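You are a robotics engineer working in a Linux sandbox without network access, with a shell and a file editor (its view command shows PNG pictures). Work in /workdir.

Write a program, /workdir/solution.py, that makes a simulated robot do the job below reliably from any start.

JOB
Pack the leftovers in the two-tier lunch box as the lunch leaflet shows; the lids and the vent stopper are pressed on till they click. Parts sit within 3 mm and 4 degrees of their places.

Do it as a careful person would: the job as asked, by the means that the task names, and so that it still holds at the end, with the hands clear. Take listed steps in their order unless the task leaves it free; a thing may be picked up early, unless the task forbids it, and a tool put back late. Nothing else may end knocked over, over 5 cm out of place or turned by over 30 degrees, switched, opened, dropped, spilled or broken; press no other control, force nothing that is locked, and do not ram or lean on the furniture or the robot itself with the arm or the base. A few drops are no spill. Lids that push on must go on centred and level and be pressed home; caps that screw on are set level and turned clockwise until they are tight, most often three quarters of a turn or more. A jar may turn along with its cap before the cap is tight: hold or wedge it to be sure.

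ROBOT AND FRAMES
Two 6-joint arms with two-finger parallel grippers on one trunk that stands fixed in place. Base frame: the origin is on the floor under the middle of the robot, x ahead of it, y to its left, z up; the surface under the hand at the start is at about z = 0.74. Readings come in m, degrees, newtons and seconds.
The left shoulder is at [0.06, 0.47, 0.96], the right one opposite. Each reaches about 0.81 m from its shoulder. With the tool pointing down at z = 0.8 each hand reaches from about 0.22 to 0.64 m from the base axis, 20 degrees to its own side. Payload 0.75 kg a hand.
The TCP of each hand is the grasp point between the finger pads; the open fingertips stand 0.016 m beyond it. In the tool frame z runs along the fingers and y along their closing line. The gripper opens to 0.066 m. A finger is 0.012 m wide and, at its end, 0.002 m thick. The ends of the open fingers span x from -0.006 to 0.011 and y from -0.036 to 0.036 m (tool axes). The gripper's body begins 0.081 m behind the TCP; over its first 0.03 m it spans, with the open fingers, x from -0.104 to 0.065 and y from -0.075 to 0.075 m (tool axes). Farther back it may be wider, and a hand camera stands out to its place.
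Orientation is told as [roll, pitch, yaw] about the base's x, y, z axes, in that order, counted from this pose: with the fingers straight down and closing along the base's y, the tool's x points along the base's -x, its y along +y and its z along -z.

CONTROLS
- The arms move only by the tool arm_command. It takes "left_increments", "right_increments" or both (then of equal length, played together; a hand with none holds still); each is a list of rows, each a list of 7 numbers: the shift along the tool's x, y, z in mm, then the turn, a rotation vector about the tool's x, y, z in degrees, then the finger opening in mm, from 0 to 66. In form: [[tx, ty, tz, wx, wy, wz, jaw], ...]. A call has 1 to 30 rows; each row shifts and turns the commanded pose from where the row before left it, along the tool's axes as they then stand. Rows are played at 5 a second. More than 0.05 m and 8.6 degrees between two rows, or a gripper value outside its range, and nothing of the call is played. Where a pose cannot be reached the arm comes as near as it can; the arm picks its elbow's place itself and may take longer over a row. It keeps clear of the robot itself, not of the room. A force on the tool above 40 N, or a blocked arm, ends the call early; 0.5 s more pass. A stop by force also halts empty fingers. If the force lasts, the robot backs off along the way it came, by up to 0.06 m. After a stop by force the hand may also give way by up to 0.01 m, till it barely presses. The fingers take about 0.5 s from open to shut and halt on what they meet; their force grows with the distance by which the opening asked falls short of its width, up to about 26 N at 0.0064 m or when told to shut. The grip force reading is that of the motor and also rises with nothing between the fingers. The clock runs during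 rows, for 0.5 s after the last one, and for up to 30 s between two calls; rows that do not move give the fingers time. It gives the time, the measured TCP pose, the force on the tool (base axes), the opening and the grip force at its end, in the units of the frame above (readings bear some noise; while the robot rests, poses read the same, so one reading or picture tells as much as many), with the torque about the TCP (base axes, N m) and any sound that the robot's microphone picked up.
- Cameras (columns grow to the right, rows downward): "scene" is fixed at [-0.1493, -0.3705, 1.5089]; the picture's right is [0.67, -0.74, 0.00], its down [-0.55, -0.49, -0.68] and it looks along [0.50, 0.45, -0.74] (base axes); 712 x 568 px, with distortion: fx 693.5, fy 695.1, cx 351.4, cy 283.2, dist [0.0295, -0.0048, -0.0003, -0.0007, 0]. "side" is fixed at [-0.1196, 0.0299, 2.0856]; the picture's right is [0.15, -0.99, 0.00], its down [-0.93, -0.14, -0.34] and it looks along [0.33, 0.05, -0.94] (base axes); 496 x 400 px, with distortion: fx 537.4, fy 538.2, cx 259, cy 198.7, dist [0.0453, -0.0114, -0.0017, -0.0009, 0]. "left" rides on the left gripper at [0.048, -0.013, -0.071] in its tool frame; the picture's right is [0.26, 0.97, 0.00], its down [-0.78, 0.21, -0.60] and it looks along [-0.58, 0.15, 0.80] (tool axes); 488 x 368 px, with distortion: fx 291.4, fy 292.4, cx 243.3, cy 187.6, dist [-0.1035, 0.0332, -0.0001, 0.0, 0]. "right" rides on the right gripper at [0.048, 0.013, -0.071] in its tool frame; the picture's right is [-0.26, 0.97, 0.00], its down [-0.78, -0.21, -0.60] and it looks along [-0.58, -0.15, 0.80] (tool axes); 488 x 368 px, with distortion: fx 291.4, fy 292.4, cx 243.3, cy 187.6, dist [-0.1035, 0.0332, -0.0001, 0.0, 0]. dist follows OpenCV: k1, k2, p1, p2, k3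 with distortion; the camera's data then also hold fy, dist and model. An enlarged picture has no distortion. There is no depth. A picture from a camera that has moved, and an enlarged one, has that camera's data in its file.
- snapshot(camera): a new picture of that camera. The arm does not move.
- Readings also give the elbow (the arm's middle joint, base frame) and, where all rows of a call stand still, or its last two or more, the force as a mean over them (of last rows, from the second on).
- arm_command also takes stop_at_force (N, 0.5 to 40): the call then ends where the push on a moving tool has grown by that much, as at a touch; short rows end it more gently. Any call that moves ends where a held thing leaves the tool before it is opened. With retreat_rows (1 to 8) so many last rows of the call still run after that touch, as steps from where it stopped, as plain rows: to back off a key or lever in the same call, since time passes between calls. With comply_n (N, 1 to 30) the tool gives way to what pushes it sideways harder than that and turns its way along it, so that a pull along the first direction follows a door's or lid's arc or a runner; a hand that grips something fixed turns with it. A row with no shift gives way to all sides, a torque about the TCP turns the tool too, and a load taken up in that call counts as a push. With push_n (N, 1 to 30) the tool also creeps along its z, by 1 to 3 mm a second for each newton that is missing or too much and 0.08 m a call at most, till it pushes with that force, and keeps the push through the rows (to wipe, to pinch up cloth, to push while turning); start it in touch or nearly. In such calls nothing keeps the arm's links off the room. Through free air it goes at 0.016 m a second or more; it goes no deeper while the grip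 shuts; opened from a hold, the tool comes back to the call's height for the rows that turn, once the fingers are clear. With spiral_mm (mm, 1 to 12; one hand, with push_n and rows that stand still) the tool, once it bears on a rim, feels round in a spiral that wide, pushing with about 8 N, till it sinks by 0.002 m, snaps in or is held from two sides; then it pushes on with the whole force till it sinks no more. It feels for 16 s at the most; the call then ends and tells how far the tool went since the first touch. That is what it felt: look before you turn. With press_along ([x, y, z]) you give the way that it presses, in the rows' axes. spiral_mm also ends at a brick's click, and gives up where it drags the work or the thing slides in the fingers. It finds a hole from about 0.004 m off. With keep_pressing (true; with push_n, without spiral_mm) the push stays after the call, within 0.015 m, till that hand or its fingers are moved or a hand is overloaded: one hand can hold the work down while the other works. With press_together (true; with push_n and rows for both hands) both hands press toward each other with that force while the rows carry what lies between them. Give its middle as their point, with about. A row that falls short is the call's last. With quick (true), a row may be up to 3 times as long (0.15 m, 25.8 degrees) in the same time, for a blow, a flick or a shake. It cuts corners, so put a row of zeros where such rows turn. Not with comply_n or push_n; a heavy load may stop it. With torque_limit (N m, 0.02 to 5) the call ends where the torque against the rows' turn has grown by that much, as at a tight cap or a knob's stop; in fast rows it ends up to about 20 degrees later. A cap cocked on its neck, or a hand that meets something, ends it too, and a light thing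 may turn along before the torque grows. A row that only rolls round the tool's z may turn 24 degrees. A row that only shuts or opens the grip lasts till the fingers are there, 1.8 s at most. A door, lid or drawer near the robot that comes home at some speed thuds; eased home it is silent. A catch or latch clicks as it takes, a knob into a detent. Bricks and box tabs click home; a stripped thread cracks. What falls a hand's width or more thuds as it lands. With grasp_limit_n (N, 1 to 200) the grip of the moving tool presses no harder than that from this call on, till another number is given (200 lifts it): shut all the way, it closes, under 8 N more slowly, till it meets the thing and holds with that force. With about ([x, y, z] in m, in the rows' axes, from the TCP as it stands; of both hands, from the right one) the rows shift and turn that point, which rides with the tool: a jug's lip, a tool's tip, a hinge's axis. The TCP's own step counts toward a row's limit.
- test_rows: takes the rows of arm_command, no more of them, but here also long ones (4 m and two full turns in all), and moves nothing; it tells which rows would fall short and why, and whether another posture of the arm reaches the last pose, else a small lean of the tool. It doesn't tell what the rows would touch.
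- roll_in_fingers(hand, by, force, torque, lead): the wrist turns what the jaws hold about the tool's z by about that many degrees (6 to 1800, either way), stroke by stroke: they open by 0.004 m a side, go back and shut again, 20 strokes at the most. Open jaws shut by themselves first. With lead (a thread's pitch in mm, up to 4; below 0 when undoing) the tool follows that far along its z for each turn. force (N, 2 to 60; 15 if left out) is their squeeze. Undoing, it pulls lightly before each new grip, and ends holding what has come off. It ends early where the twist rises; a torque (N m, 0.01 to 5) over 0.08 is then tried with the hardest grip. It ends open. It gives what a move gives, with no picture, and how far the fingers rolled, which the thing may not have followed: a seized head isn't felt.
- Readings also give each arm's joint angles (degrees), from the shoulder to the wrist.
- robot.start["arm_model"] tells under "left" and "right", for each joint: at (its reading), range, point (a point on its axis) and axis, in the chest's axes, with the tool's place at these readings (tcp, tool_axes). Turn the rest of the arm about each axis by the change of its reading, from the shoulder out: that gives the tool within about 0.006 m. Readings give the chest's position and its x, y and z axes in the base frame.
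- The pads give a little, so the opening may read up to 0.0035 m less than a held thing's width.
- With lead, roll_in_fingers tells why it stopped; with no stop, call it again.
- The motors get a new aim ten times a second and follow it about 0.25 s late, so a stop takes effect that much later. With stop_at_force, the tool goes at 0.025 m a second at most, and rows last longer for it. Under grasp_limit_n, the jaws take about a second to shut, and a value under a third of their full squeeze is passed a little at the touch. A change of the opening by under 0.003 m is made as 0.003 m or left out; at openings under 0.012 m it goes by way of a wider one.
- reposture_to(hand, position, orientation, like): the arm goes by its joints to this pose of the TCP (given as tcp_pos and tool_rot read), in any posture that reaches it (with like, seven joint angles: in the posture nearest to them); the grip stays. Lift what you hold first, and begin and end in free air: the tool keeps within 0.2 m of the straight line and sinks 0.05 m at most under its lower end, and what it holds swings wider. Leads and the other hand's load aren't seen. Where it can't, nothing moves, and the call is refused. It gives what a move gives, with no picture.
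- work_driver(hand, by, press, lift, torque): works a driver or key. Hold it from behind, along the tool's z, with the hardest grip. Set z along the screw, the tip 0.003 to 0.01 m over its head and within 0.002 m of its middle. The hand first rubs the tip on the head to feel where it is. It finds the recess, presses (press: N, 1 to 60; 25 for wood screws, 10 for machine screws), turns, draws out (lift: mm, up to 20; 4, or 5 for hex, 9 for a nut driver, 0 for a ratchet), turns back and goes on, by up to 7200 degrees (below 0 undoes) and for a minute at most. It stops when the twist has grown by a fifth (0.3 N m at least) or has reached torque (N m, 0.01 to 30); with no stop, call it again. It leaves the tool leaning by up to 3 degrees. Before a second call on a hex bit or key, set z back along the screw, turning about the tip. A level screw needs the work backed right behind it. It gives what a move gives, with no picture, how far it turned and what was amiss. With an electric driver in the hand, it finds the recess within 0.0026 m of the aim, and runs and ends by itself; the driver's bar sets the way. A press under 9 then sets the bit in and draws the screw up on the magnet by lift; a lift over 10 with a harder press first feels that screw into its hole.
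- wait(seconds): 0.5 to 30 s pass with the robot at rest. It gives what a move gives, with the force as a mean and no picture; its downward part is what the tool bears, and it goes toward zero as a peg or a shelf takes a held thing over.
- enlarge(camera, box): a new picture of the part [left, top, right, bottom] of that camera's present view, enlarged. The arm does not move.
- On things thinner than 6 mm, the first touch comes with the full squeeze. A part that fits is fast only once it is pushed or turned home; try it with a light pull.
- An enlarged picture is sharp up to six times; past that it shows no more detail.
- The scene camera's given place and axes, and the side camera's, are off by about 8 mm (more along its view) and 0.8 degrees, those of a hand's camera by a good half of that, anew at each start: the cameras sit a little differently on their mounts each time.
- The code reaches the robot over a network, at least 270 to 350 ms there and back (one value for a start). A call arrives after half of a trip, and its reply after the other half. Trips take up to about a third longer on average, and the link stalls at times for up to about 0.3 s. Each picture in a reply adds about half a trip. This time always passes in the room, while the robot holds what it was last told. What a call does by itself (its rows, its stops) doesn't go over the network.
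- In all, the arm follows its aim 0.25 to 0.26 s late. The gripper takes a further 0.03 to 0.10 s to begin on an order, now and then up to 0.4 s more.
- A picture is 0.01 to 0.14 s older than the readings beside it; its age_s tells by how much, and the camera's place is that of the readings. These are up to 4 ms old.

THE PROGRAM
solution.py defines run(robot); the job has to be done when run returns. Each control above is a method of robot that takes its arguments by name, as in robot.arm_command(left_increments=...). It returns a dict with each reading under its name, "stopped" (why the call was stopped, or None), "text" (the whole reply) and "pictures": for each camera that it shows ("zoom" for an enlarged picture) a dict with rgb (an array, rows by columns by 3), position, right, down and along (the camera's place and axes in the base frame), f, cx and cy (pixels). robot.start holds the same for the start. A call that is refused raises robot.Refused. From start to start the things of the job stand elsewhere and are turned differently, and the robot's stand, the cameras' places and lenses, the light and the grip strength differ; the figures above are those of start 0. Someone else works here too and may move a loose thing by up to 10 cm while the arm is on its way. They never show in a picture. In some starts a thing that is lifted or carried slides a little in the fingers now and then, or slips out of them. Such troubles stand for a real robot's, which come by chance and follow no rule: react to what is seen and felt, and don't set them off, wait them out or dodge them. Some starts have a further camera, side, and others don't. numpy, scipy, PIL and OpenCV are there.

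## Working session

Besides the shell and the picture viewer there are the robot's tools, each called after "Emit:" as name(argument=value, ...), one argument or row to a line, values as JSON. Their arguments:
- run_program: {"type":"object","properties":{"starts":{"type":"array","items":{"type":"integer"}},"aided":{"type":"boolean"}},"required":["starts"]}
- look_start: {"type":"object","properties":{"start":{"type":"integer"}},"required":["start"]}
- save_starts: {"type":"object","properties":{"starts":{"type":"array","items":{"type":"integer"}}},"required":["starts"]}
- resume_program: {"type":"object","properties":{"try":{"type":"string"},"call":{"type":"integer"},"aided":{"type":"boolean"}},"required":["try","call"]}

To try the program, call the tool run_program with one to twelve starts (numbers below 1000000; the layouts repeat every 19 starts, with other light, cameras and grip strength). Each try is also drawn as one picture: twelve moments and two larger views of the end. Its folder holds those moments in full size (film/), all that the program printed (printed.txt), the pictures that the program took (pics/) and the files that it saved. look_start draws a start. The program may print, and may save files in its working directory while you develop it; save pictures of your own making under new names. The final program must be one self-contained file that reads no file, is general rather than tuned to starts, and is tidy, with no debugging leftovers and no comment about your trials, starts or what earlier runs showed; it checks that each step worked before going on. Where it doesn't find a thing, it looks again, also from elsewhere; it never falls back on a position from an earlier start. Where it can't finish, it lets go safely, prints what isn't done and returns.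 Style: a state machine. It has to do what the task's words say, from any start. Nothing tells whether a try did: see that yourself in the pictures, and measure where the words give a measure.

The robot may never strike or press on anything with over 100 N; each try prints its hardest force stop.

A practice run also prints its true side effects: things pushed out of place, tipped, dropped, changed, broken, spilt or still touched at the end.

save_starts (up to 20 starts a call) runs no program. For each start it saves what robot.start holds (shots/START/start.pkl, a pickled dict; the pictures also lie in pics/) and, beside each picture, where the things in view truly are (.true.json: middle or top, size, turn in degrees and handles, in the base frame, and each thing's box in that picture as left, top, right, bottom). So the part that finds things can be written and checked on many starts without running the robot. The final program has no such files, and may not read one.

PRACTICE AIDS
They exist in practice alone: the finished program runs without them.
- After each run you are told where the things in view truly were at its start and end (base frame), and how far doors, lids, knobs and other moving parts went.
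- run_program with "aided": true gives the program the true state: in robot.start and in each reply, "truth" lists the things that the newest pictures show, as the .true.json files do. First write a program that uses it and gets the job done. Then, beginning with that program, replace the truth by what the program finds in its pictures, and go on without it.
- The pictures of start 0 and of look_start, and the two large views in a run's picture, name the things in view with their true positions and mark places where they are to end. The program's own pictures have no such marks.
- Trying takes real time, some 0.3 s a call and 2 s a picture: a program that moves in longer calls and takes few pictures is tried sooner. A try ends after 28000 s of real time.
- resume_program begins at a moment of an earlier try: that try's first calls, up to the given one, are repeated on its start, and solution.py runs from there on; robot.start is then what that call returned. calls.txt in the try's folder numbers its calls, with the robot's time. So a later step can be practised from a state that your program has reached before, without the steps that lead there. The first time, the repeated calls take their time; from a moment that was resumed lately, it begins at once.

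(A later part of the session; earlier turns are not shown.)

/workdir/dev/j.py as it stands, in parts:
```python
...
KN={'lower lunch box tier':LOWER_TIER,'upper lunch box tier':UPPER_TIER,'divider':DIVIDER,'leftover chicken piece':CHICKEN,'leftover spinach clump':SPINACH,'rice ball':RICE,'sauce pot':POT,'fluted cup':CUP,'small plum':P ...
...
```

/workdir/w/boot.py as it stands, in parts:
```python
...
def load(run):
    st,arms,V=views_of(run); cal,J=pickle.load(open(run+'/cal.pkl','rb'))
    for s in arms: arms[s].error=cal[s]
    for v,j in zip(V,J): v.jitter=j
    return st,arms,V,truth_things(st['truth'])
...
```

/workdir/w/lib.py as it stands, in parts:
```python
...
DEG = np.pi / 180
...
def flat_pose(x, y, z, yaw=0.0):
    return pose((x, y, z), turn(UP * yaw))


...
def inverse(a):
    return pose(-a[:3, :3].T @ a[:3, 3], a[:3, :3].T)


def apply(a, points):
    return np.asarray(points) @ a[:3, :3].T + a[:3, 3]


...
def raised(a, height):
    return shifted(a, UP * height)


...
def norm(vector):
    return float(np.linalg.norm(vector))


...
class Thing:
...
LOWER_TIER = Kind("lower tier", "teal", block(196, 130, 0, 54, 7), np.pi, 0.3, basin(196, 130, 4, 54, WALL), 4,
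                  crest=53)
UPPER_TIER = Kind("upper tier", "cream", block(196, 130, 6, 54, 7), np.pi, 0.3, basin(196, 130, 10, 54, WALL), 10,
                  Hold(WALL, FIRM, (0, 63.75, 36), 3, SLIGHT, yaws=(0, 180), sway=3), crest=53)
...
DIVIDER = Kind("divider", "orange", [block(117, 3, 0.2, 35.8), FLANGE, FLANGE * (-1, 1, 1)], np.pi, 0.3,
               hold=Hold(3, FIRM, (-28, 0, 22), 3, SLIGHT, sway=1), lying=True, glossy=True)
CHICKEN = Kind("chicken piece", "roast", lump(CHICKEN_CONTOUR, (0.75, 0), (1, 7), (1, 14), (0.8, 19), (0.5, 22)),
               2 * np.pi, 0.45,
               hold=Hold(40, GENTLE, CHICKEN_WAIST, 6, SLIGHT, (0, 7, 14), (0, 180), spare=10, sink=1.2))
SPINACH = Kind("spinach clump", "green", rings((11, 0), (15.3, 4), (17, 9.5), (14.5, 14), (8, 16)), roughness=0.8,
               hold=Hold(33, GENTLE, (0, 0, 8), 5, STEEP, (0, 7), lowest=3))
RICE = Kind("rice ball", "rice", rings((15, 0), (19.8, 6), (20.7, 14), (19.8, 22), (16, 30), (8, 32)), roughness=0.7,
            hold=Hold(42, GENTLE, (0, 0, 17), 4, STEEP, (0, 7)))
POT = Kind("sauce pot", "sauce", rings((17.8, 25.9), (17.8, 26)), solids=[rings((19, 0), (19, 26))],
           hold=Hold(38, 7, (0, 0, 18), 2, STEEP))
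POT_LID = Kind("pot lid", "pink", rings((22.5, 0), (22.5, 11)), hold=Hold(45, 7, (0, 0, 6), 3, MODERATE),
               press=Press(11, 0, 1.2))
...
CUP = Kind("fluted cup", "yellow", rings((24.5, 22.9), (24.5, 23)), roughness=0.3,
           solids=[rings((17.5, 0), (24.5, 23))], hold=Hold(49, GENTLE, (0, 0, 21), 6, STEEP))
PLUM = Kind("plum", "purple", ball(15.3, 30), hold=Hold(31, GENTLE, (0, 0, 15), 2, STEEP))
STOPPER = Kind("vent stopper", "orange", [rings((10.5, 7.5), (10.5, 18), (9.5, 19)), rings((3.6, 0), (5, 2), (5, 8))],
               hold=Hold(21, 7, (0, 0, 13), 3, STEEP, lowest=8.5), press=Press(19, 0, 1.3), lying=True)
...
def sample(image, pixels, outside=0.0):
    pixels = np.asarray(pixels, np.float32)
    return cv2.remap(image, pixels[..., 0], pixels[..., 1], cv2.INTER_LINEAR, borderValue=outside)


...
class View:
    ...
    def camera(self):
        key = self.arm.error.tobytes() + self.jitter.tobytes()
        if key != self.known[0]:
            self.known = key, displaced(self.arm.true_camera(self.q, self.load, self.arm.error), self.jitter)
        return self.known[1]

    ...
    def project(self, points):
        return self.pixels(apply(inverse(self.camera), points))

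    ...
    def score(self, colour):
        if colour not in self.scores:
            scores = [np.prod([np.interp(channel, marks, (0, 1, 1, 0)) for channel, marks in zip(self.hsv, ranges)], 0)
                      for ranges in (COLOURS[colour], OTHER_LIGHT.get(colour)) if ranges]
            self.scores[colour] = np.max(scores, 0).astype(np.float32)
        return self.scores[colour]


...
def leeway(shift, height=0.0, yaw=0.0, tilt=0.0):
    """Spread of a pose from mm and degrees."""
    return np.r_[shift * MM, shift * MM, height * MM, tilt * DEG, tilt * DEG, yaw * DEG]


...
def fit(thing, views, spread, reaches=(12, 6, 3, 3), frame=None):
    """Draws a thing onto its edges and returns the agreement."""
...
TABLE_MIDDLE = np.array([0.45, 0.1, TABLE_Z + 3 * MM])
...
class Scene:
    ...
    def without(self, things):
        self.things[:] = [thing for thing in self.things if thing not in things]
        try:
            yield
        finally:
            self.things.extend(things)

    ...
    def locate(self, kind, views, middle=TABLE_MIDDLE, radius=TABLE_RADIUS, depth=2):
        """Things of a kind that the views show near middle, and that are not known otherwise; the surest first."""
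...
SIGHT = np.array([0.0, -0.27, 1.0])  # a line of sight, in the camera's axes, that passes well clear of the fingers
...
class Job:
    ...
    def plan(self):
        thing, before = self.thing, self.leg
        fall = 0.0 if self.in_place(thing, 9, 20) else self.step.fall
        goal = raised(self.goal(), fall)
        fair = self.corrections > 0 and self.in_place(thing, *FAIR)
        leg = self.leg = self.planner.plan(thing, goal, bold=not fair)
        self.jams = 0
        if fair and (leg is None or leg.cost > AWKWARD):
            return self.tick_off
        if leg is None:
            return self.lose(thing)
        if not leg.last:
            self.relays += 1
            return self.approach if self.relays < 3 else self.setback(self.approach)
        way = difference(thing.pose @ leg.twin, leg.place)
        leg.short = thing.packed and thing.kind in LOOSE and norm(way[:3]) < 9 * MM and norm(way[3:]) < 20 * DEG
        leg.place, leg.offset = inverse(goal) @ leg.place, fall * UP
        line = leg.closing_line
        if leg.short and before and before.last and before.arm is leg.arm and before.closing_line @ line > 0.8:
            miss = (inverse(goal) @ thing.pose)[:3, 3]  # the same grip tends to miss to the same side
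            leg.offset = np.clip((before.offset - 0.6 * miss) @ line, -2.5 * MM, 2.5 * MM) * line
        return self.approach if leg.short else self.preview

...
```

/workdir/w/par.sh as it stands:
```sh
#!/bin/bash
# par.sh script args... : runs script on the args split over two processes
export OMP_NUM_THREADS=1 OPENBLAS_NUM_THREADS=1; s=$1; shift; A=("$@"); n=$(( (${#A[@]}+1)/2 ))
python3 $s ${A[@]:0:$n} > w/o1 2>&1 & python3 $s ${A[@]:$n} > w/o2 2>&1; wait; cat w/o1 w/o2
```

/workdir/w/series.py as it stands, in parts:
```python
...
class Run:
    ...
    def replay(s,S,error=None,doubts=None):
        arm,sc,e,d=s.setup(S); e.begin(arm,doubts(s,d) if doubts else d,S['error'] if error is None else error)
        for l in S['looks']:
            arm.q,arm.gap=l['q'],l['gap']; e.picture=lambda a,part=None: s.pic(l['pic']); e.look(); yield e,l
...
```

```bash
cd /workdir && cat > w/t90.py <<'EOF'
"""false finds: which kinds are taken for which"""
from series import *
import time
SMALL=(CHICKEN,SPINACH,RICE,POT,POT_LID,CUP,PLUM,STOPPER)
def tint(thing,views):
    kind=thing.kind; pts=np.vstack(kind.parts); out=[]
    for v in views:
        px=v.project(apply(thing.pose,pts)); c=px.mean(0); hull=cv2.convexHull(px.astype(np.float32))[:,0]
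        P=np.vstack([c+(hull-c)*s for s in (.25,.5,.75)])[None]
        ok=sample(v.hidden,P,1.0)[0]<.1
        if ok.mean()>.3: out.append(sample(v.score(kind.colour),P)[0][ok].mean())
    return out
rng=np.random.default_rng(0); res=[]
for run in sys.argv[1:]:
    r=Run(run)
    C=[S for S in r.series if not S['load'] and S['step']<12 and len(S['looks'])>=2 and S['state'] in('search','approach') and (S['state']=='search' or not S['things'][S['thing']][2])]
    pick=[S for S in C if S['state']=='search'][:2]+[S for S in C if S['state']=='approach' and S['step'] in (3,5,9)][:3]
    for S in pick:
        for e,l in r.replay(S): pass
        sc=e.scene; known=[t for t in sc.things if t.kind in SMALL and not t.packed]
        v=e.views[0]; ray=v.camera[:3,:3]@SIGHT; mid=v.camera[:3,3]+ray*(TABLE_MIDDLE[2]-v.camera[2,3])/ray[2]
        with sc.without(known):
            F=[(q,t) for k in SMALL for q,t in sc.locate(k,e.views,mid,.16,8) if q>.3]
        for q,t in F:
            if q<.5: continue
            near=min(known,key=lambda o:norm((o.middle-t.middle)[:2]),default=None)
            d=norm((near.middle-t.middle)[:2]) if near else 1
            actual=near.kind.name if d<.025 else 'none'
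            riv=max([(q2,t2.kind.name) for q2,t2 in F if t2.kind is not t.kind and norm((t2.middle-t.middle)[:2])<.02],default=(0,''))
            res.append((run,S['n'],S['state'],t.kind.name,actual,q,d,tint(t,e.views),riv,t.middle))
pickle.dump(res,open('w/f90_%d.pkl'%os.getpid(),'wb'))
EOF
rm -f w/f90_*; time timeout 550 w/par.sh w/t90.py runs/035_* runs/030_* runs/028_*; cat > w/t91.py <<'EOF'
import pickle,glob,numpy as np,collections
res=[x for f in glob.glob('w/f90_*.pkl') for x in pickle.load(open(f,'rb'))]
G=collections.defaultdict(list)
for x in res: G[x[3],x[4]].append(x)
for k in sorted(G):
    g=G[k]; q=np.array([x[5] for x in g]); t=np.array([np.mean(x[7]) if x[7] else 0 for x in g]); m=np.array([x[5]-x[8][0] for x in g])
    f=lambda a:'%.2f %.2f %.2f %.2f'%tuple(np.percentile(a,[0,5,50,100]))
    print('%-14s is %-14s n%4d  q %s | tint %s | margin %s'%(*k,len(g),f(q),f(t),f(m)))
EOF
python3 w/t91.py
```

```text
chicken piece  is chicken piece  n   2  q 0.99 0.99 1.00 1.00 | tint 0.69 0.70 0.70 0.71 | margin 0.58 0.58 0.60 0.62
chicken piece  is none           n  10  q 0.52 0.55 0.89 1.00 | tint 0.35 0.41 0.64 0.86 | margin 0.34 0.42 0.60 1.00
fluted cup     is fluted cup     n  28  q 0.83 0.85 0.93 1.00 | tint 0.90 0.92 0.99 1.00 | margin 0.39 0.43 0.58 0.96
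plum           is none           n   2  q 0.56 0.56 0.58 0.61 | tint 0.30 0.31 0.39 0.49 | margin 0.56 0.56 0.58 0.61
plum           is plum           n  21  q 0.68 0.75 0.95 1.00 | tint 0.00 0.00 0.98 1.00 | margin 0.68 0.75 0.95 1.00
plum           is pot lid        n   7  q 0.50 0.51 0.57 0.83 | tint 0.00 0.03 0.18 0.29 | margin -0.47 -0.46 -0.20 0.83
pot lid        is none           n   1  q 1.00 1.00 1.00 1.00 | tint 1.00 1.00 1.00 1.00 | margin 1.00 1.00 1.00 1.00
pot lid        is pot lid        n  52  q 0.70 0.73 0.82 1.00 | tint 0.00 0.00 0.97 1.00 | margin 0.20 0.42 0.80 1.00
rice ball      is none           n  13  q 0.50 0.51 0.65 0.99 | tint 0.12 0.15 0.58 1.00 | margin 0.50 0.51 0.65 0.99
rice ball      is rice ball      n  57  q 0.54 0.68 0.85 1.00 | tint 0.00 0.42 0.98 1.00 | margin 0.54 0.68 0.85 1.00
rice ball      is sauce pot      n  53  q 0.50 0.56 0.71 0.93 | tint 0.11 0.14 0.23 0.46 | margin -0.49 -0.44 -0.28 0.85
rice ball      is spinach clump  n   6  q 0.50 0.51 0.62 0.67 | tint 0.24 0.26 0.34 0.46 | margin -0.49 -0.46 -0.36 -0.27
sauce pot      is fluted cup     n   1  q 0.50 0.50 0.50 0.50 | tint 0.98 0.98 0.98 0.98 | margin -0.39 -0.39 -0.39 -0.39
sauce pot      is sauce pot      n 100  q 0.81 0.92 1.00 1.00 | tint 0.00 0.84 1.00 1.00 | margin -0.05 0.14 0.46 1.00
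spinach clump  is none           n  23  q 0.50 0.53 0.70 1.00 | tint 0.12 0.22 0.51 0.84 | margin 0.50 0.53 0.68 1.00
spinach clump  is spinach clump  n  40  q 0.75 0.85 0.96 1.00 | tint 0.00 0.75 0.87 0.99 | margin 0.27 0.33 0.91 1.00
vent stopper   is none           n   2  q 0.50 0.51 0.55 0.61 | tint 0.31 0.34 0.62 0.94 | margin 0.50 0.51 0.55 0.61
vent stopper   is vent stopper   n  10  q 0.64 0.71 0.92 1.00 | tint 0.81 0.81 0.89 0.98 | margin 0.64 0.71 0.92 1.00
real	0m52.633s
user	1m27.518s
sys	0m1.127s
```

```bash
cd /workdir && python3 - <<'EOF'
s=open('w/t90.py').read()
s=s.replace("riv=max([(q2,t2.kind.name) for q2,t2 in F if t2.kind is not t.kind and norm((t2.middle-t.middle)[:2])<.02],default=(0,''))",
"""AL={RICE:(POT,SPINACH),PLUM:(POT_LID,),POT:(CUP,)}
            if t.kind not in AL: continue
            with sc.without(known): riv=max((lambda q2,s2:(q2*min(1,.5+s2),o.name,s2))(*fit(Thing(o,raised(t.pose,(t.kind.middle-o.middle)[2]*0)),e.views,leeway(8,8),(8,4,3))) for o in AL[t.kind])""")
open('w/t92.py','w').write(s)
s=open('w/t91.py').read().replace("x[5]-x[8][0]","x[8][0]").replace("margin","rival")
s+="""
for x in res:
    if (x[3]==x[4] and x[8][0]>.45) or (x[3]!=x[4] and x[4]!='none' and x[8][0]<.75): print(x[0][5:],x[1],x[2],x[3],'is',x[4],'q%.2f d%.0f'%(x[5],x[6]*1e3),np.round(x[7],2),'%.2f %s %.2f'%x[8],np.round(x[9]*1e3))
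"""
open('w/t93.py','w').write(s)
EOF
rm -f w/f90_*; time timeout 550 w/par.sh w/t92.py runs/035_* runs/030_* runs/028_* runs/029_* runs/026_* runs/025_* 2>&1 | tail -3; python3 w/t93.py
```

```text
    s.run=run; s.start,s.log=pickle.load(open(run+'/log.pkl','rb')); s.series=pickle.load(open(run+'/series.pkl','rb'))
                                         ~~~~^^^^^^^^^^^^^^^^^^^^^
FileNotFoundError: [Errno 2] No such file or directory: 'runs/026_start20/log.pkl'
plum           is none           n   2  q 0.56 0.56 0.58 0.61 | tint 0.30 0.31 0.39 0.49 | rival 0.00 0.00 0.00 0.00
plum           is plum           n  21  q 0.68 0.75 0.95 1.00 | tint 0.00 0.00 0.98 1.00 | rival 0.00 0.00 0.11 0.32
plum           is pot lid        n   7  q 0.50 0.51 0.57 0.83 | tint 0.00 0.03 0.18 0.29 | rival 0.42 0.46 0.90 1.00
rice ball      is none           n  13  q 0.50 0.51 0.65 0.99 | tint 0.12 0.15 0.58 1.00 | rival 0.00 0.00 0.00 0.11
rice ball      is rice ball      n  57  q 0.54 0.68 0.85 1.00 | tint 0.00 0.42 0.98 1.00 | rival 0.00 0.00 0.00 0.05
rice ball      is sauce pot      n  53  q 0.50 0.56 0.71 0.93 | tint 0.11 0.14 0.23 0.46 | rival 0.87 0.96 1.00 1.00
rice ball      is spinach clump  n   6  q 0.50 0.51 0.62 0.67 | tint 0.24 0.26 0.34 0.46 | rival 0.31 0.41 0.88 0.99
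sauce pot      is fluted cup     n   1  q 0.50 0.50 0.50 0.50 | tint 0.98 0.98 0.98 0.98 | rival 0.02 0.02 0.02 0.02
sauce pot      is sauce pot      n 100  q 0.81 0.92 1.00 1.00 | tint 0.00 0.84 1.00 1.00 | rival 0.00 0.00 0.22 0.41
035_start1031 327 approach rice ball is spinach clump q0.67 d1 [0.29 0.19] 0.68 spinach clump 1.40 [333. -90. 745.]
030_start1007 263 approach plum is pot lid q0.83 d22 [0.19] 0.42 pot lid 0.46 [ 369. -157.  769.]
030_start1007 263 approach plum is pot lid q0.53 d13 [0.18] 0.56 pot lid 0.91 [ 373. -238.  756.]
030_start21 330 approach sauce pot is fluted cup q0.50 d18 [0.98] 0.02 fluted cup 1.14 [443. -82. 752.]
030_start5 318 approach rice ball is spinach clump q0.62 d2 [0.43 0.19] 0.31 spinach clump 1.13 [334. -92. 743.]
real	1m34.339s
user	1m33.284s
sys	0m0.554s
```

```bash
cd /workdir && cat > w/t94.py <<'EOF'
import sys,pickle,re,glob,numpy as np
np.set_printoptions(precision=0,suppress=True,linewidth=220)
for f in sorted(glob.glob('runs/0[123]*/dev.txt')):
    txt=open(f).read()
    for m in re.finditer(r'^> dropped (.*?) call (\d+)',txt,re.M):
        try: st,log=pickle.load(open(f[:-7]+'log.pkl','rb'))
        except Exception: continue
        n=int(m[2]); pre=txt[:m.start()]
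        g=list(re.finditer(r'^> grasp (.*?) call (\d+)',pre,re.M))[-1]; gn=int(g[2])
        side=re.findall(r'leg (left|right)',pre)[-1]
        tool=np.array([r for _,_,r,_ in log[:n] if side+'_tcp_pos' in r][-1][side+'_tcp_pos'])*1e3
        pos=[np.array(r[side+'_tcp_pos'])*1e3 for _,_,r,_ in log[gn:n] if side+'_tcp_pos' in r]
        org=min(pos,key=lambda p:p[2])
        key={'spinach clump':'spinach','chicken piece':'chicken','rice ball':'rice','sauce pot':'sauce pot','plum':'plum','fluted cup':'cup','divider':'divider','closed pot':'sauce pot','upper tier':'upper'}.get(m[1],'zzz')
        before=[np.array(u['centre'])*1e3 for _,_,r,p in log[:gn] for u in r.get('truth') or [] if key in u['name']][-6:]
        after=[np.array(u['centre'])*1e3 for _,_,r,p in log[n:n+25] if p for u in r.get('truth') or [] if key in u['name']]
        new=[a for a in after if all(np.linalg.norm(a-b)>.5 for b in before)]
        th=min(new or after,key=lambda a:min(np.linalg.norm((a-tool)[:2]),np.linalg.norm((a-org)[:2])),default=None)
        stop=[r['stopped'][:40] for _,_,r,_ in log[gn:n] if r.get('stopped')]
        print(f[5:-8],m[1],n,'calls',n-gn,'tool-org',tool-org,'thing-org',None if th is None else th-org,stop)
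EOF
python3 w/t94.py | cut -c1-200
```

```text
021_start0 rice ball 414 calls 12 tool-org [ 29.  65. 139.] thing-org [22. 22. -4.] ['stopped in row 6 (left hand): the held t']
021_start0 upper tier 500 calls 8 tool-org [-17. -60. 115.] thing-org [ 40.   3. -21.] ['stopped in row 5 (left hand): the held t']
021_start13 fluted cup 1057 calls 5 tool-org [ 2. -2.  3.] thing-org [ 44. -70. -16.] []
022_start15 fluted cup 450 calls 17 tool-org [-141.  151.   87.] thing-org [-150.  191.   42.] ['stopped in row 5 (right hand): the held ']
022_start17 fluted cup 482 calls 6 tool-org [ 1. -0. 58.] thing-org [-77.  26. -17.] []
023_start15 chicken piece 183 calls 5 tool-org [-1. -1.  0.] thing-org [-16.  26. -17.] []
023_start5 rice ball 558 calls 8 tool-org [-71. 112. 131.] thing-org [ -6.  10. -13.] ['stopped in row 7 (right hand): the held ']
023_start5 rice ball 586 calls 9 tool-org [-30.  40. 106.] thing-org [-14.  14. -12.] ['stopped in row 5 (right hand): the held ']
025_start20 chicken piece 255 calls 9 tool-org [-1.  3. 19.] thing-org [ 12.  -8. -17.] ['stopped in row 4 (left hand): the held t']
025_start21 chicken piece 204 calls 11 tool-org [-3.  4. 18.] thing-org [ 17.   8. -16.] ['stopped in row 4 (left hand): the held t']
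025_start21 chicken piece 261 calls 11 tool-org [-2.  4. 18.] thing-org [ 18.  12. -16.] ['stopped in row 4 (left hand): the held t']
025_start21 chicken piece 357 calls 9 tool-org [ 13.  41. 107.] thing-org [ -5.  -8. -14.] ['stopped in row 5 (right hand): the held ']
025_start21 plum 1218 calls 10 tool-org [-72. 255. 198.] thing-org [-52. 202. -18.] ['stopped in row 13 (right hand): the held']
025_start22 chicken piece 257 calls 7 tool-org [-5.  1. 52.] thing-org [  6. -12. -20.] ['stopped in row 4 (left hand): the held t']
025_start22 chicken piece 288 calls 11 tool-org [-2.  3. 40.] thing-org [ 10.  -4. -20.] ['stopped in row 3 (left hand): the held t']
025_start22 chicken piece 313 calls 5 tool-org [ 2. -2.  3.] thing-org [ 18.  -7. -21.] []
025_start26 plum 952 calls 13 tool-org [-189.   91.   23.] thing-org [-221.   93.  -17.] ['stopped in row 6 (right hand): the held ']
025_start28 chicken piece 327 calls 11 tool-org [-2. -3. 33.] thing-org [-12.  -4. -19.] ['stopped in row 4 (right hand): the held ']
025_start28 chicken piece 480 calls 11 tool-org [-4. -2. 32.] thing-org [-14.  -4. -19.] ['stopped in row 4 (right hand): the held ']
025_start28 chicken piece 700 calls 11 tool-org [-4. -2. 34.] thing-org [-15.  -1. -18.] ['stopped in row 4 (right hand): the held ']
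028_start1009 chicken piece 239 calls 9 tool-org [-3.  6. 19.] thing-org [ -6.  -9. -15.] ['stopped in row 5 (left hand): the held t']
028_start1009 chicken piece 276 calls 14 tool-org [ 83. 249.  65.] thing-org [107. 250. -14.] ['stopped in row 6 (left hand): the held t']
030_start1009 chicken piece 235 calls 9 tool-org [ 14.  53. 112.] thing-org [  5.  -3. -12.] ['stopped in row 7 (right hand): the held ']
030_start5 pot lid 799 calls 6 tool-org [ 0. -2.  1.] thing-org None []
035_start1012 spinach clump 338 calls 7 tool-org [-0. -0.  2.] thing-org [-55. -32.  -7.] []
```

```bash
cd /workdir && cat w/fin.py; cat > w/t95.py <<'EOF'
import sys,re,glob,pickle,numpy as np,collections
np.set_printoptions(precision=2,suppress=True,linewidth=220)
E=collections.defaultdict(list)
KEY={'chicken piece':'chicken','spinach clump':'spinach','rice ball':'rice','closed pot':'sauce pot','fluted cup':'cup','plum':'plum'}
for run in sys.argv[1:]:
    try: txt=open(run+'/dev.txt').read(); st,log=pickle.load(open(run+'/log.pkl','rb'))
    except Exception: continue
    for m in re.finditer(r'RESULT (.*?) \[(.*?)\] yaw \S+ TRUE \[(.*?)\]',txt):
        if m[1] not in KEY: continue
        e,t=(np.array(m[i].split(),float)[:2] for i in (2,3)); s=np.array([1,np.sign(e[1])])
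        if np.linalg.norm(e-t)<6: E[m[1]].append(np.r_[(e-np.sign(e)*(51,31))*s,(t-e)*s])
for k,v in E.items():
    v=np.array(v); print('%-14s n%3d est-nominal mean %s sd %s | true-est mean %s sd %s'%(k,len(v),v[:,:2].mean(0),v[:,:2].std(0),v[:,2:].mean(0),v[:,2:].std(0)))
EOF
python3 w/t95.py runs/025_* runs/028_* runs/029_* runs/030_* runs/035_*
```

```text
"""True places of the packed things over time (aided runs): prints the last known and the worst ones."""
from series import *
def rel_truth(log):
    box={}; hist=[]
    for n,(name,k,rep,p) in enumerate(log):
        tr=rep.get('truth')
        if not tr: continue
        now={KN[u['name']]:u for u in tr if KN.get(u['name']) in (LOWER_TIER,UPPER_TIER)}; box.update(now); row=[]
        for u in tr:
            kind=KN.get(u['name'])
            if kind in (None,LOWER_TIER): continue
            z=u['centre'][2]-kind.size[2]/2; tier=UPPER_TIER if z>.792 and kind is not UPPER_TIER else LOWER_TIER
            b=box.get(tier)
            if not b: continue
            B=flat_pose(*b['centre'][:2],b['centre'][2]-.027,b['yaw']*DEG); p=apply(inverse(B),[*u['centre'][:2],z])*1e3
            if abs(p[0])<90 and abs(p[1])<60 and -3<p[2]<(52 if kind is UPPER_TIER else 32):
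                key=(kind.name[:3]+('2' if kind is DIVIDER and tier is UPPER_TIER else ''),0 if kind in (DIVIDER,UPPER_TIER) else int(np.sign(p[1])))
                off=p[:2]-(np.sign(p[:2])*(51,31) if key[1] else 0)
                row.append((key,off,wrap(u['yaw']*DEG-yaw_of(B),np.pi/2)/DEG if kind.period else 0,p[2]))
        hist.append((n+1,row))
    return hist
if __name__=='__main__':
  for run in sys.argv[1:]:
    if not os.path.exists(run+'/log.pkl'): continue
    st,log=pickle.load(open(run+'/log.pkl','rb')); last={}
    for n,row in rel_truth(log):
        for key,off,yaw,z in row: last[key]=(n,off,yaw,z)
    print(run[5:],' '.join('%s%s%.1f%s'%(k[0],'*' if norm(v[1])>2.7 or abs(v[2])>3 else ':',norm(v[1]),'/%d'%round(v[2]) if abs(v[2])>1.5 else '') for k,v in sorted(last.items(),key=lambda kv:kv[1][0])))
chicken piece  n 44 est-nominal mean [-0.15 -0.16] sd [0.57 0.61] | true-est mean [-0.03  0.15] sd [0.58 0.49]
spinach clump  n 42 est-nominal mean [ 0.09 -0.15] sd [0.57 0.66] | true-est mean [0.25 0.22] sd [0.71 0.62]
rice ball      n 42 est-nominal mean [-0.22 -0.11] sd [0.58 0.57] | true-est mean [0.08 0.08] sd [0.64 0.73]
closed pot     n 42 est-nominal mean [-0.05  0.08] sd [0.6  0.68] | true-est mean [-0.12  0.14] sd [0.45 0.5 ]
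fluted cup     n 43 est-nominal mean [-0.23 -0.2 ] sd [0.53 0.53] | true-est mean [0.29 0.16] sd [0.42 0.64]
plum           n 42 est-nominal mean [-0.25 -0.15] sd [0.79 0.67] | true-est mean [0.15 0.16] sd [0.41 0.57]
```

```bash
cd /workdir && cat > w/t96.py <<'EOF'
"""drift of the packed things after they were ticked off: (toward divider, outward)"""
from series import *
import re,collections
def rel(log):
    box={}; hist=collections.defaultdict(list)
    for n,(name,k,rep,p) in enumerate(log,1):
        tr=rep.get('truth')
        if not tr or not p: continue
        now={KN[u['name']]:u for u in tr if KN.get(u['name']) in (LOWER_TIER,UPPER_TIER)}; box.update(now)
        for u in tr:
            kind=KN.get(u['name'])
            if kind in (None,LOWER_TIER,UPPER_TIER,DIVIDER): continue
            z=u['centre'][2]-kind.size[2]/2; b=box.get(UPPER_TIER if z>.792 else LOWER_TIER)
            if not b: continue
            B=flat_pose(*b['centre'][:2],b['centre'][2]-.027,b['yaw']*DEG); q=apply(inverse(B),[*u['centre'][:2],z])*1e3
            off=(np.abs(q[:2])-(51,31))*(-1,1)
            if norm(off)<8 and -3<q[2]<32: hist[kind.name,int(np.sign(q[1]*q[0]))].append((n,off))
    return hist
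KEY={'closed pot':'sauce pot'}; D=collections.defaultdict(list)
for run in sys.argv[1:]:
    if not os.path.exists(run+'/log.pkl'): continue
    st,log=pickle.load(open(run+'/log.pkl','rb')); H=rel(log); txt=open(run+'/dev.txt').read()
    ticks=collections.defaultdict(list)
    for m in re.finditer(r'^> tick_off (.*?) call (\d+)',txt,re.M): 
        if m[1]!='sauce pot': ticks[KEY.get(m[1],m[1])].append(int(m[2]))
    for (k,s),h in H.items():
        T=[t for t in ticks[k] if t>=h[0][0]]
        if not T or h[-1][0]<T[0]+60: continue
        a=[o for n,o in h if n<=T[0]][-1]; b=np.mean([o for n,o in h[-3:]],0); D[k].append(np.r_[a,b,b-a])
        if norm(b-a)>1.6 or norm(b)>2.3:
            ch=[(n2,np.round(o2-o1,1).tolist()) for (n1,o1),(n2,o2) in zip(h,h[1:]) if n2>T[0] and norm(o2-o1)>.8]
            print(run[5:],k,s,a,'->',b,ch[:6])
for k,v in D.items():
    v=np.array(v); print('%-14s n%3d at tick %s sd %s | end %s sd %s | drift %s sd %s'%(k,len(v),v[:,:2].mean(0),v[:,:2].std(0),v[:,2:4].mean(0),v[:,2:4].std(0),v[:,4:].mean(0),v[:,4:].std(0)))
EOF
python3 w/t96.py runs/025_* runs/028_* runs/029_* runs/030_* runs/035_* | cut -c1-230
```

```text
025_start19 spinach clump -1 [0.43 1.12] -> [1.4  2.81] [(1161, [1.0, 1.0]), (1301, [-0.0, 1.0])]
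025_start26 chicken piece -1 [-1.25 -0.57] -> [-0.76  1.34] [(467, [0.5, 1.9]), (480, [1.1, -0.9]), (496, [-1.0, -0.1]), (513, [-0.1, 1.0]), (529, [0.1, -1.0]), (546, [-0.1, 1.0])]
025_start26 chicken piece 1 [-0.92  0.7 ] -> [-1.51 -1.21] [(467, [-0.5, -0.9]), (480, [1.0, -0.1]), (496, [-1.0, 0.1]), (1127, [-0.1, -1.0])]
025_start26 spinach clump -1 [-0.32  0.5 ] -> [0.18 2.39] [(467, [0.6, 0.9]), (480, [1.1, -0.9]), (496, [-1.1, 0.9]), (1127, [-0.1, 1.0])]
025_start26 spinach clump 1 [0.08 0.63] -> [ 0.48 -1.32] [(467, [-0.5, -0.9]), (480, [1.1, 0.9]), (496, [-0.1, -1.0]), (513, [-1.0, 0.1]), (529, [1.0, -0.1]), (1127, [-0.1, -1.0])]
030_start1003 fluted cup -1 [-0.44  0.6 ] -> [-1.03 -0.96] [(985, [-0.5, -0.9]), (1001, [-0.1, -1.0])]
030_start20 sauce pot 1 [-0.55  0.11] -> [1.43 1.14] [(940, [1.0, 1.0]), (1161, [1.0, 0.0]), (1179, [0.0, -1.0]), (1222, [-0.0, 1.0])]
030_start21 sauce pot 1 [-0.4   1.98] -> [-1.23  0.54] [(956, [-1.0, -0.1]), (976, [0.1, -1.0]), (1171, [0.1, -1.0]), (1229, [-0.1, 1.0])]
030_start22 sauce pot -1 [-0. -0.] -> [-1.52 -1.91] [(761, [-1.0, 0.0]), (1158, [-0.5, -1.9])]
030_start22 sauce pot 1 [-0. -1.] -> [-0.45  0.9 ] [(761, [0.0, -1.0]), (782, [-1.0, 1.0]), (1158, [0.5, 1.9])]
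030_start22 plum 1 [ 1. -1.] -> [-0.45  0.9 ] [(1067, [-2.0, 2.0])]
030_start28 chicken piece 1 [-1.09 -0.8 ] -> [0.21 0.25] [(503, [-0.0, 1.0]), (1534, [2.0, 0.1]), (1554, [-1.0, -0.0]), (1643, [1.0, 0.0]), (1660, [-1.0, -0.0])]
030_start28 chicken piece -1 [-1.96 -0.13] -> [0.08 0.8 ] [(1534, [2.0, 0.9])]
030_start28 fluted cup -1 [ 0.04 -0.2 ] -> [-1.59  0.85] [(1534, [-1.0, 1.0]), (1660, [-1.0, 0.0])]
030_start28 fluted cup 1 [-0.12  0.23] -> [-1.75 -0.82] [(1534, [-1.0, -1.0]), (1660, [-1.0, -0.0])]
030_start28 plum -1 [ 0.04 -0.2 ] -> [-1.59  0.85] [(1534, [-1.0, 1.0]), (1660, [-1.0, 0.0])]
030_start5 chicken piece -1 [ 0.51 -1.11] -> [1.09 1.09] [(312, [0.6, 1.9]), (608, [-0.0, -1.0]), (1404, [1.1, 2.0]), (1423, [-1.0, 0.0]), (1542, [-0.0, -1.0])]
030_start5 spinach clump -1 [2.08 0.73] -> [2.09 1.06] [(901, [-0.0, -1.0]), (1001, [0.0, 1.0]), (1404, [0.0, 1.0]), (1542, [-0.0, -1.0])]
030_start5 sauce pot -1 [0.08 0.8 ] -> [1.78 1.74] [(1404, [1.0, 1.0]), (1542, [1.0, -0.0])]
035_start1010 sauce pot 1 [ 0.53 -0.11] -> [-0.77  1.91] [(767, [-2.0, 1.0]), (803, [1.0, -0.0]), (1081, [-1.0, 0.0]), (1152, [0.0, 1.0]), (1168, [1.0, -0.0])]
035_start1010 fluted cup 1 [0.55 0.89] -> [ 1.52 -0.8 ] [(1064, [1.0, -1.0]), (1168, [-0.0, -1.0])]
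035_start1010 plum -1 [-0.53 -0.89] -> [1.43 1.14] [(1064, [1.0, 1.0]), (1081, [1.0, 0.0]), (1152, [-0.0, 1.0])]
035_start1012 fluted cup -1 [ 0.04 -0.2 ] -> [ 2.04 -0.27] [(1387, [2.0, -0.1]), (1432, [-1.0, 1.0]), (1537, [1.0, -1.0])]
035_start1016 plum -1 [1.57 1.87] -> [1.57 1.87] [(1503, [-1.0, 0.0]), (1611, [1.0, -0.0])]
035_start1031 sauce pot 1 [-0.09 -0.76] -> [-0.16  1.23] [(960, [1.0, 0.0]), (992, [-1.1, 2.0]), (1023, [0.0, -1.0]), (1363, [-0.0, 1.0])]
035_start1035 sauce pot -1 [-1.99 -1.13] -> [ 0.01 -1.2 ] [(1058, [0.0, 1.0]), (1074, [-1.0, 0.0]), (1094, [3.0, -1.1]), (1396, [0.0, 1.0]), (1412, [-0.0, -1.0])]
chicken piece  n 44 at tick [-0.17 -0.  ] sd [0.81 0.78] | end [-0.02  0.07] sd [0.86 0.86] | drift [0.15 0.07] sd [0.65 0.75]
spinach clump  n 42 at tick [0.35 0.07] sd [0.9  0.82] | end [0.59 0.08] sd [0.93 0.93] | drift [0.24 0.01] sd [0.55 0.75]
rice ball      n 42 at tick [ 0.16 -0.03] sd [0.77 0.8 ] | end [ 0.08 -0.07] sd [0.76 0.79] | drift [-0.08 -0.05] sd [0.58 0.49]
sauce pot      n 42 at tick [-0.19 -0.04] sd [0.77 0.81] | end [-0.08  0.11] sd [0.86 0.93] | drift [0.1  0.15] sd [0.83 0.88]
fluted cup     n 42 at tick [-0.04 -0.01] sd [0.68 0.83] | end [-0.19 -0.02] sd [0.99 0.78] | drift [-0.15 -0.  ] sd [0.78 0.78]
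plum           n 42 at tick [0.11 0.01] sd [0.76 0.92] | end [-0.15  0.06] sd [1.03 0.75] | drift [-0.26  0.05] sd [0.72 0.74]
```

```bash
cd /workdir && for r in 035_start1010 035_start1012 035_start1016; do echo == $r; awk '/^> plan lid/{f=1} /^> search vent/{f=0} f' runs/$r/dev.txt | cut -c1-150 | grep -vE "^> (preview|approach|plan|tick)|others"; done
```

```text
== 035_start1010
  leg left last cost 0.0 pick [  0.    -0.   -89.98] place [402.6  135.96 867.97] [  0.     0.   -90.67] open 36 cpu 0.0
  look 1039 cal (0.0 -0.9 -0.5|-0.0 -0.1 0.1) box (0.1 1.8 -0.0|-0.0 -0.0 0.2) upp:127/134 +7
  look 1041 cal (-0.1 -0.8 -0.5|-0.1 -0.1 0.0) box (0.6 1.3 -0.0|-0.0 0.0 0.1) upp:93/97 +7
  look 1043 cal (-0.6 0.1 -0.9|0.0 0.1 -0.0) box (0.2 0.2 0.0|0.0 0.0 -0.2) lid:134/134 upp:108/108 div:18/39 +6
  look 1045 cal (-1.0 0.3 -0.9|0.1 0.1 -0.1) box (0.4 0.2 0.0|0.0 -0.0 -0.3) lid:103/103 +0
> grasp lid call 1045 t=1755
  settle 1047 (0.7 -0.8 0.6|-0.0 -0.1 -0.1) F [-3.1  0.2 -0.3]
  settle 1050 (-0.7 0.4 -0.4|-0.1 0.1 0.2) F [ 0.7  0.2 -1.7]
  gap 21.1 (-0.3 0.0 -0.3|0.0 0.0 0.0)
> carry lid call 1052 t=1762
  load q0.83 seen0.14 (-0.2 0.8 -1.8|-1.4 0.6 0.1) gap 21.1
  look 1054 cal (0.0 -0.9 -0.5|-0.1 -0.1 0.0) box (0.0 0.0 0.0|0.0 0.0 0.0)  +0
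  load q1.00 seen0.15 (-0.3 0.3 -0.2|-0.3 -0.2 0.1) gap 21.1
  look 1056 cal (-0.1 -0.6 -0.7|-0.0 -0.1 0.0) box (0.0 0.0 0.0|0.0 0.0 0.0)  +1
> set_down lid call 1056 t=1770
  settle 1058 (-0.2 -0.1 1.1|-0.0 0.0 -0.0) F [-0.1  1.1 -0.7]
  lower 1059 entry 10 (0.6 -0.2 -0.4|-0.1 -0.2 0.0) F [-2.8  2.7 -2.2]
> release lid call 1059 t=1776
> press lid call 1062 t=1783
  look 1064 cal (0.1 0.1 0.4|0.0 -0.1 0.0) box (0.0 0.0 0.0|0.0 0.0 0.0) lid:131/131 +1
  look 1066 cal (0.2 0.1 0.0|-0.0 -0.1 -0.0) box (0.0 0.0 0.0|0.0 0.0 0.0) lid:110/110 +1
  settle 1070 (-0.4 0.2 -0.5|0.1 0.0 -0.1) F [ 2.3 -2.9 -0.6]
  lower 1071 entry 10 (0.4 -0.7 1.3|-0.0 0.0 -0.1) F [ 3.2 -2.9  1.8]
  push 1072 8 (0.4 -0.7 -0.3|-0.1 -0.1 -0.0) z 866.0 F [ 4.2 -3.2  9. ]
  push 1073 12 (0.5 -0.6 -0.1|-0.0 -0.2 -0.1) z 865.9 F [ 2.  -1.9 13.2]
  push 1074 16 (0.5 -0.5 -0.1|-0.0 -0.2 -0.1) z 865.8 F [ 2.5 -3.3 16.1]
  HEARD 1075 snap
  push 1075 20 (0.3 -0.8 -0.9|-0.0 -0.2 -0.1) z 864.9 F [ 2.2 -2.1 18.5]
  push 1076 24 (0.3 -0.8 -0.1|-0.0 -0.2 -0.1) z 864.8 F [ 1.6 -1.5 26.2]
  push 1077 0 (-0.1 0.0 0.2|-0.1 0.0 -0.0) z 865.0 F [ 2.3 -1.7  4. ]
> check lid call 1079 t=1809
  look 1081 cal (-0.1 0.2 -1.8|0.2 0.1 -0.0) box (0.0 0.0 0.0|0.0 0.0 0.0) lid:138/138 +0
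  look 1082 cal (-0.1 0.2 -1.9|0.2 0.2 -0.0) box (0.0 0.0 0.0|0.0 0.0 0.0) lid:162/162 +0
  RESULT lid [-1.4  0.1 45. ] yaw 0.2  corr 0 setb 0
== 035_start1012
  leg left last cost 0.0 pick [  0.    -0.   -89.33] place [398.63 118.12 868.38] [  0.     0.   -87.95] open 36 cpu 0.1
  look 1391 cal (-0.3 -0.6 0.0|-0.0 -0.0 -0.1) box (-0.2 0.6 0.0|-0.0 0.0 0.2) upp:122/134 +7
  look 1393 cal (-0.4 -0.8 0.3|-0.0 -0.1 -0.1) box (-0.1 0.7 -0.0|-0.0 -0.0 0.1) upp:97/102 +8
  look 1395 cal (0.7 -1.1 0.6|-0.3 -0.2 -0.1) box (-0.5 0.1 -0.0|0.0 -0.0 0.1) lid:131/131 upp:82/82 +8
  look 1397 cal (1.0 -1.0 0.3|-0.2 -0.3 -0.2) box (-0.1 0.1 -0.0|0.0 -0.0 -0.0) lid:107/107 +0
> grasp lid call 1397 t=2104
  settle 1399 (-0.7 0.9 -0.1|0.1 0.1 0.0) F [-2.4  0.7 -1.9]
  settle 1400 (0.2 -0.2 -0.2|-0.0 -0.0 -0.1) F [ 1.  -0.3 -1.7]
  gap 21.3 (0.2 0.0 -0.2|0.0 0.0 0.0)
> carry lid call 1402 t=2110
  load q1.00 seen0.17 (0.1 0.3 0.0|-0.7 0.2 -0.2) gap 21.3
  look 1404 cal (-0.5 -0.7 0.3|0.0 -0.1 -0.1) box (0.0 0.0 0.0|0.0 0.0 0.0)  +0
  load q0.88 seen0.17 (0.1 0.3 -0.1|-0.7 0.2 -0.2) gap 21.3
  look 1406 cal (-0.4 -0.8 0.3|-0.0 -0.1 -0.1) box (0.0 0.0 0.0|0.0 0.0 0.0)  +0
> set_down lid call 1406 t=2118
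  settle 1407 (0.0 0.2 -1.4|0.2 0.1 0.1) F [ 3.5 -2.4 -0.9]
  lower 1408 entry 10 (-0.2 -0.4 -0.5|-0.1 0.1 -0.2) F [ 0.1  0.6 -0.9]
> release lid call 1408 t=2122
> press lid call 1411 t=2126
  look 1413 cal (0.1 0.1 0.3|-0.0 -0.0 0.0) box (0.0 0.0 0.0|0.0 0.0 0.0) lid:133/133 +1
  look 1415 cal (-0.1 0.0 0.3|0.0 -0.0 -0.1) box (0.0 0.0 0.0|0.0 0.0 0.0) lid:109/115 +1
  settle 1419 (-0.4 0.2 -0.3|0.0 0.0 0.1) F [-2.8  3.6 -1.2]
  lower 1420 entry 10 (0.0 -0.2 1.1|-0.3 -0.1 0.1) F [ 0.3 -0.6  2.4]
  push 1421 8 (-0.1 0.2 0.2|-0.1 -0.1 0.1) z 866.8 F [-2.8  3.1  3.8]
  push 1422 12 (-0.1 0.3 -0.2|-0.2 -0.0 0.1) z 866.6 F [-1.2  1.8 10.8]
  push 1423 16 (0.0 0.2 -0.1|0.0 0.1 0.1) z 866.5 F [-3.7  3.8 13.5]
  push 1424 20 (0.1 0.2 -0.1|0.0 0.1 0.1) z 866.4 F [-0.3  0.1 19.4]
  HEARD 1425 snap
  push 1425 24 (0.3 0.3 -0.8|0.0 0.1 0.1) z 865.6 F [ 0.6  0.6 28.1]
  push 1426 28 (0.5 0.3 -0.0|0.0 0.1 0.1) z 865.6 F [-2.3  1.8 32.1]
  push 1427 0 (-0.4 -0.5 0.1|0.0 0.0 -0.0) z 865.7 F [-1.   0.5  0.5]
> check lid call 1429 t=2155
  look 1432 cal (-0.1 0.1 0.0|-0.0 0.0 0.0) box (0.0 0.0 0.0|0.0 0.0 0.0) lid:141/141 +1
  look 1433 cal (-0.2 0.3 -0.3|0.0 0.1 0.1) box (0.0 0.0 0.0|0.0 0.0 0.0) lid:170/170 +0
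  RESULT lid [-0.2 -1.  45. ] yaw 0.2  corr 0 setb 0
== 035_start1016
  leg left last cost 0.0 pick [  0.    -0.   -89.17] place [387.66 108.48 868.18] [ 0.   -0.    1.64] open 36 cpu 0.1
  look 1481 cal (-0.1 0.1 -0.2|0.1 0.0 0.0) box (-0.1 0.4 -0.0|-0.0 -0.0 -0.2) upp:116/117 +6
  look 1483 cal (-0.2 0.2 -0.6|0.1 0.1 0.0) box (-0.1 0.4 -0.0|-0.0 -0.0 -0.2) upp:94/105 +7
  look 1485 cal (-0.2 -0.4 0.8|-0.1 0.1 0.1) box (0.1 -0.4 0.0|-0.0 -0.0 0.4) lid:116/116 upp:85/85 +6
  look 1487 cal (0.1 -0.6 0.4|-0.0 0.0 0.0) box (0.3 -0.3 0.0|-0.0 -0.0 0.3) lid:108/108 +0
> grasp lid call 1487 t=2158
  settle 1489 (0.9 -0.3 0.5|0.1 -0.0 -0.1) F [ 1.1 -0.6 -0.4]
  settle 1490 (0.2 0.2 -0.1|0.0 -0.1 -0.2) F [ 0.7 -1.2  1.4]
  gap 21.1 (-0.1 0.0 -0.1|0.0 0.0 0.0)
> carry lid call 1492 t=2164
  load q0.98 seen0.22 (-0.2 0.2 -0.1|-0.5 0.2 -0.2) gap 21.1
  look 1494 cal (-0.1 0.1 -0.6|0.1 0.1 0.0) box (0.0 0.0 0.0|0.0 0.0 0.0)  +0
  load q0.95 seen0.21 (-0.3 0.2 -0.1|-0.5 0.2 -0.2) gap 21.1
  look 1496 cal (-0.2 0.2 -0.6|0.1 0.1 0.0) box (0.0 0.0 0.0|0.0 0.0 0.0)  +0
> set_down lid call 1496 t=2173
  settle 1497 (-0.3 0.1 -0.8|0.0 0.0 -0.0) F [ 0.3  0.1 -0.8]
  lower 1498 entry 10 (-0.6 0.9 -1.0|0.2 0.1 -0.0) F [-1.3 -0.7 -1.8]
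> release lid call 1498 t=2178
> press lid call 1501 t=2182
  look 1503 cal (0.8 -0.0 -0.6|0.1 -0.2 0.0) box (0.0 0.0 0.0|0.0 0.0 0.0) lid:115/115 +0
  look 1505 cal (0.3 -0.1 0.2|-0.0 -0.1 -0.0) box (0.0 0.0 0.0|0.0 0.0 0.0) lid:106/117 +0
  settle 1509 (-0.1 0.5 -0.6|0.2 0.2 0.1) F [-0.2 -1.  -0.8]
  lower 1510 entry 10 (0.0 0.3 1.2|-0.0 0.0 0.2) F [ 1.6 -1.7  3.2]
  push 1511 8 (0.2 0.1 -0.2|-0.1 -0.1 0.2) z 866.2 F [-1.3  1.3  6.4]
  push 1512 12 (0.1 0.2 -0.1|-0.1 0.0 0.2) z 866.2 F [ 0.5 -1.5 11.3]
  push 1513 16 (0.1 0.3 -0.2|-0.1 0.0 0.2) z 866.0 F [-2.3  2.5 14.9]
  push 1514 20 (-0.1 0.4 -0.2|-0.1 0.0 0.2) z 865.8 F [ 1.  -0.8 19.6]
  HEARD 1515 snap
  push 1515 24 (0.0 0.5 -0.8|-0.0 0.0 0.2) z 864.9 F [-1.1  1.8 25.2]
  push 1516 28 (0.1 0.5 -0.1|-0.1 0.0 0.2) z 864.9 F [ 0.5 -0.8 32.3]
  push 1517 0 (-0.3 -0.0 0.4|0.1 0.1 -0.0) z 865.3 F [-1.4  1.1  0.8]
> check lid call 1519 t=2211
  look 1521 cal (-0.4 -0.0 -0.8|0.0 0.2 0.0) box (0.0 0.0 0.0|0.0 0.0 0.0) lid:143/143 +0
  look 1522 cal (-0.5 -0.0 -1.3|-0.0 0.3 0.1) box (0.0 0.0 0.0|0.0 0.0 0.0) lid:190/190 +0
  RESULT lid [-2.3  0.5 45. ] yaw 0.1  corr 0 setb 0
```

```bash
cd /workdir && cat > w/end036.txt <<'EOF'
1036|L 397 131 -90|U 397 131 -90|d 397 131 -90|D 396 131 -90|c 429 181 -90|c 365 182 -91|s 428 179|s 366 182|r 428 81|r 366 81|p 428 182|p 366 182|u 366 81|u 428 80|m 429 80|m 367 81
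1037|L 473 83 -95|U 473 84 -95|d 472 84 -95|D 473 83 -95|c 509 131 -95|c 447 137 -97|s 509 131|s 446 136|r 500 30|r 436 36|p 507 132|p 446 137|u 437 35|u 498 29|m 498 29|m 437 35
1038|L 417 71 174|U 417 71 -6|d 417 70 174|D 418 71 174|c 362 45 -5|c 369 106 -7|s 362 45|s 369 106|r 466 35|r 470 96|p 362 46|p 370 108|u 470 97|u 465 35|m 465 35|m 470 97
1039|L 361 131 89|U 361 131 -91|d 361 131 -91|D 361 131 -91|c 395 181 -89|c 331 182 -91|s 395 182|s 331 181|r 391 79|r 328 81|p 394 181|p 331 182|u 391 78|u 329 80|m 390 78|m 329 81
1040|L 365 3 174|U 365 3 -6|d 365 4 174|D 365 4 174|c 318 38 -6|c 313 -24 -5|s 320 38|s 314 -23|r 419 29|r 413 -34|p 318 40|p 312 -23|u 421 28|u 414 -33|m 421 29|m 414 -33
1041|L 263 29 -85|U 264 28 -85|d 262 29 -85|D 264 29 -85|c 289 83 -85|c 228 77 -87|s 290 83|s 228 76|r 298 -20|r 236 -25|p 291 83|p 228 77|u 298 -20|u 236 -25|m 297 -20|m 236 -25
1042|L 428 176 -159|U 427 176 21|d 428 176 -159|D 428 176 -159|c 392 128 21|c 369 187 20|s 393 129|s 370 187|r 487 165|r 465 221|p 390 129|p 368 187|u 464 223|u 487 164|m 487 164|m 465 223
1044|L 332 47 3|U 331 47 3|d 332 46 -176|D 331 46 -177|c 282 12 2|c 278 74 3|s 283 12|s 278 74|r 385 20|r 381 82|p 283 13|p 279 76|u 385 19|u 381 81|m 385 20|m 379 81
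1045|L 364 129 -92|U 364 129 -92|d 365 129 -92|D 364 128 -92|c 397 178 -90|c 334 182 -93|s 397 177|s 336 181|r 393 77|r 330 79|p 398 178|p 335 180|u 393 75|u 331 78|m 393 75
EOF
python3 - <<'EOF'
import numpy as np,collections
D=collections.defaultdict(list)
for line in open('w/end036.txt'):
    P=[p.split() for p in line.split('|')]; B={p[0]:np.array(p[1:],float) for p in P[1:] if p[0] in 'LU'}
    for p in P[1:]:
        k=p[0]; v=np.array(p[1:],float)
        if k not in 'csrpum': continue
        b=B['U' if k in 'pum' else 'L']; a=np.radians(b[2]); R=np.array([[np.cos(a),np.sin(a)],[-np.sin(a),np.cos(a)]]); o=R@(v[:2]-b[:2])
        D[k].append((np.abs(o)-(51,31))*(-1,1))
for k,v in D.items(): v=np.array(v); print(k,v.mean(0).round(2),v.std(0).round(2),v[:,0].round(1).tolist() if k in 'cs' else '')
EOF
```

```text
c [0.01 0.32] [0.83 0.92] [1.0, -0.0, 0.0, -0.5, -1.0, -0.4, 0.4, 0.5, 0.6, 2.1, -0.5, 0.1, 0.2, -0.1, -0.8, -1.5, 0.9, -0.9]
s [0.68 0.11] [1.3  0.85] [3.0, -0.0, 0.0, 0.6, -1.0, -0.4, -0.6, 1.5, 2.6, 3.0, -0.4, 1.1, 1.5, 0.8, 0.2, -1.5, 1.9, 0.0]
r [0.04 0.18] [0.68 0.95] 
p [0.18 0.3 ] [0.73 0.62] 
u [-0.67  0.03] [0.93 0.73] 
m [-0.52 -0.11] [1.09 1.05] 
```

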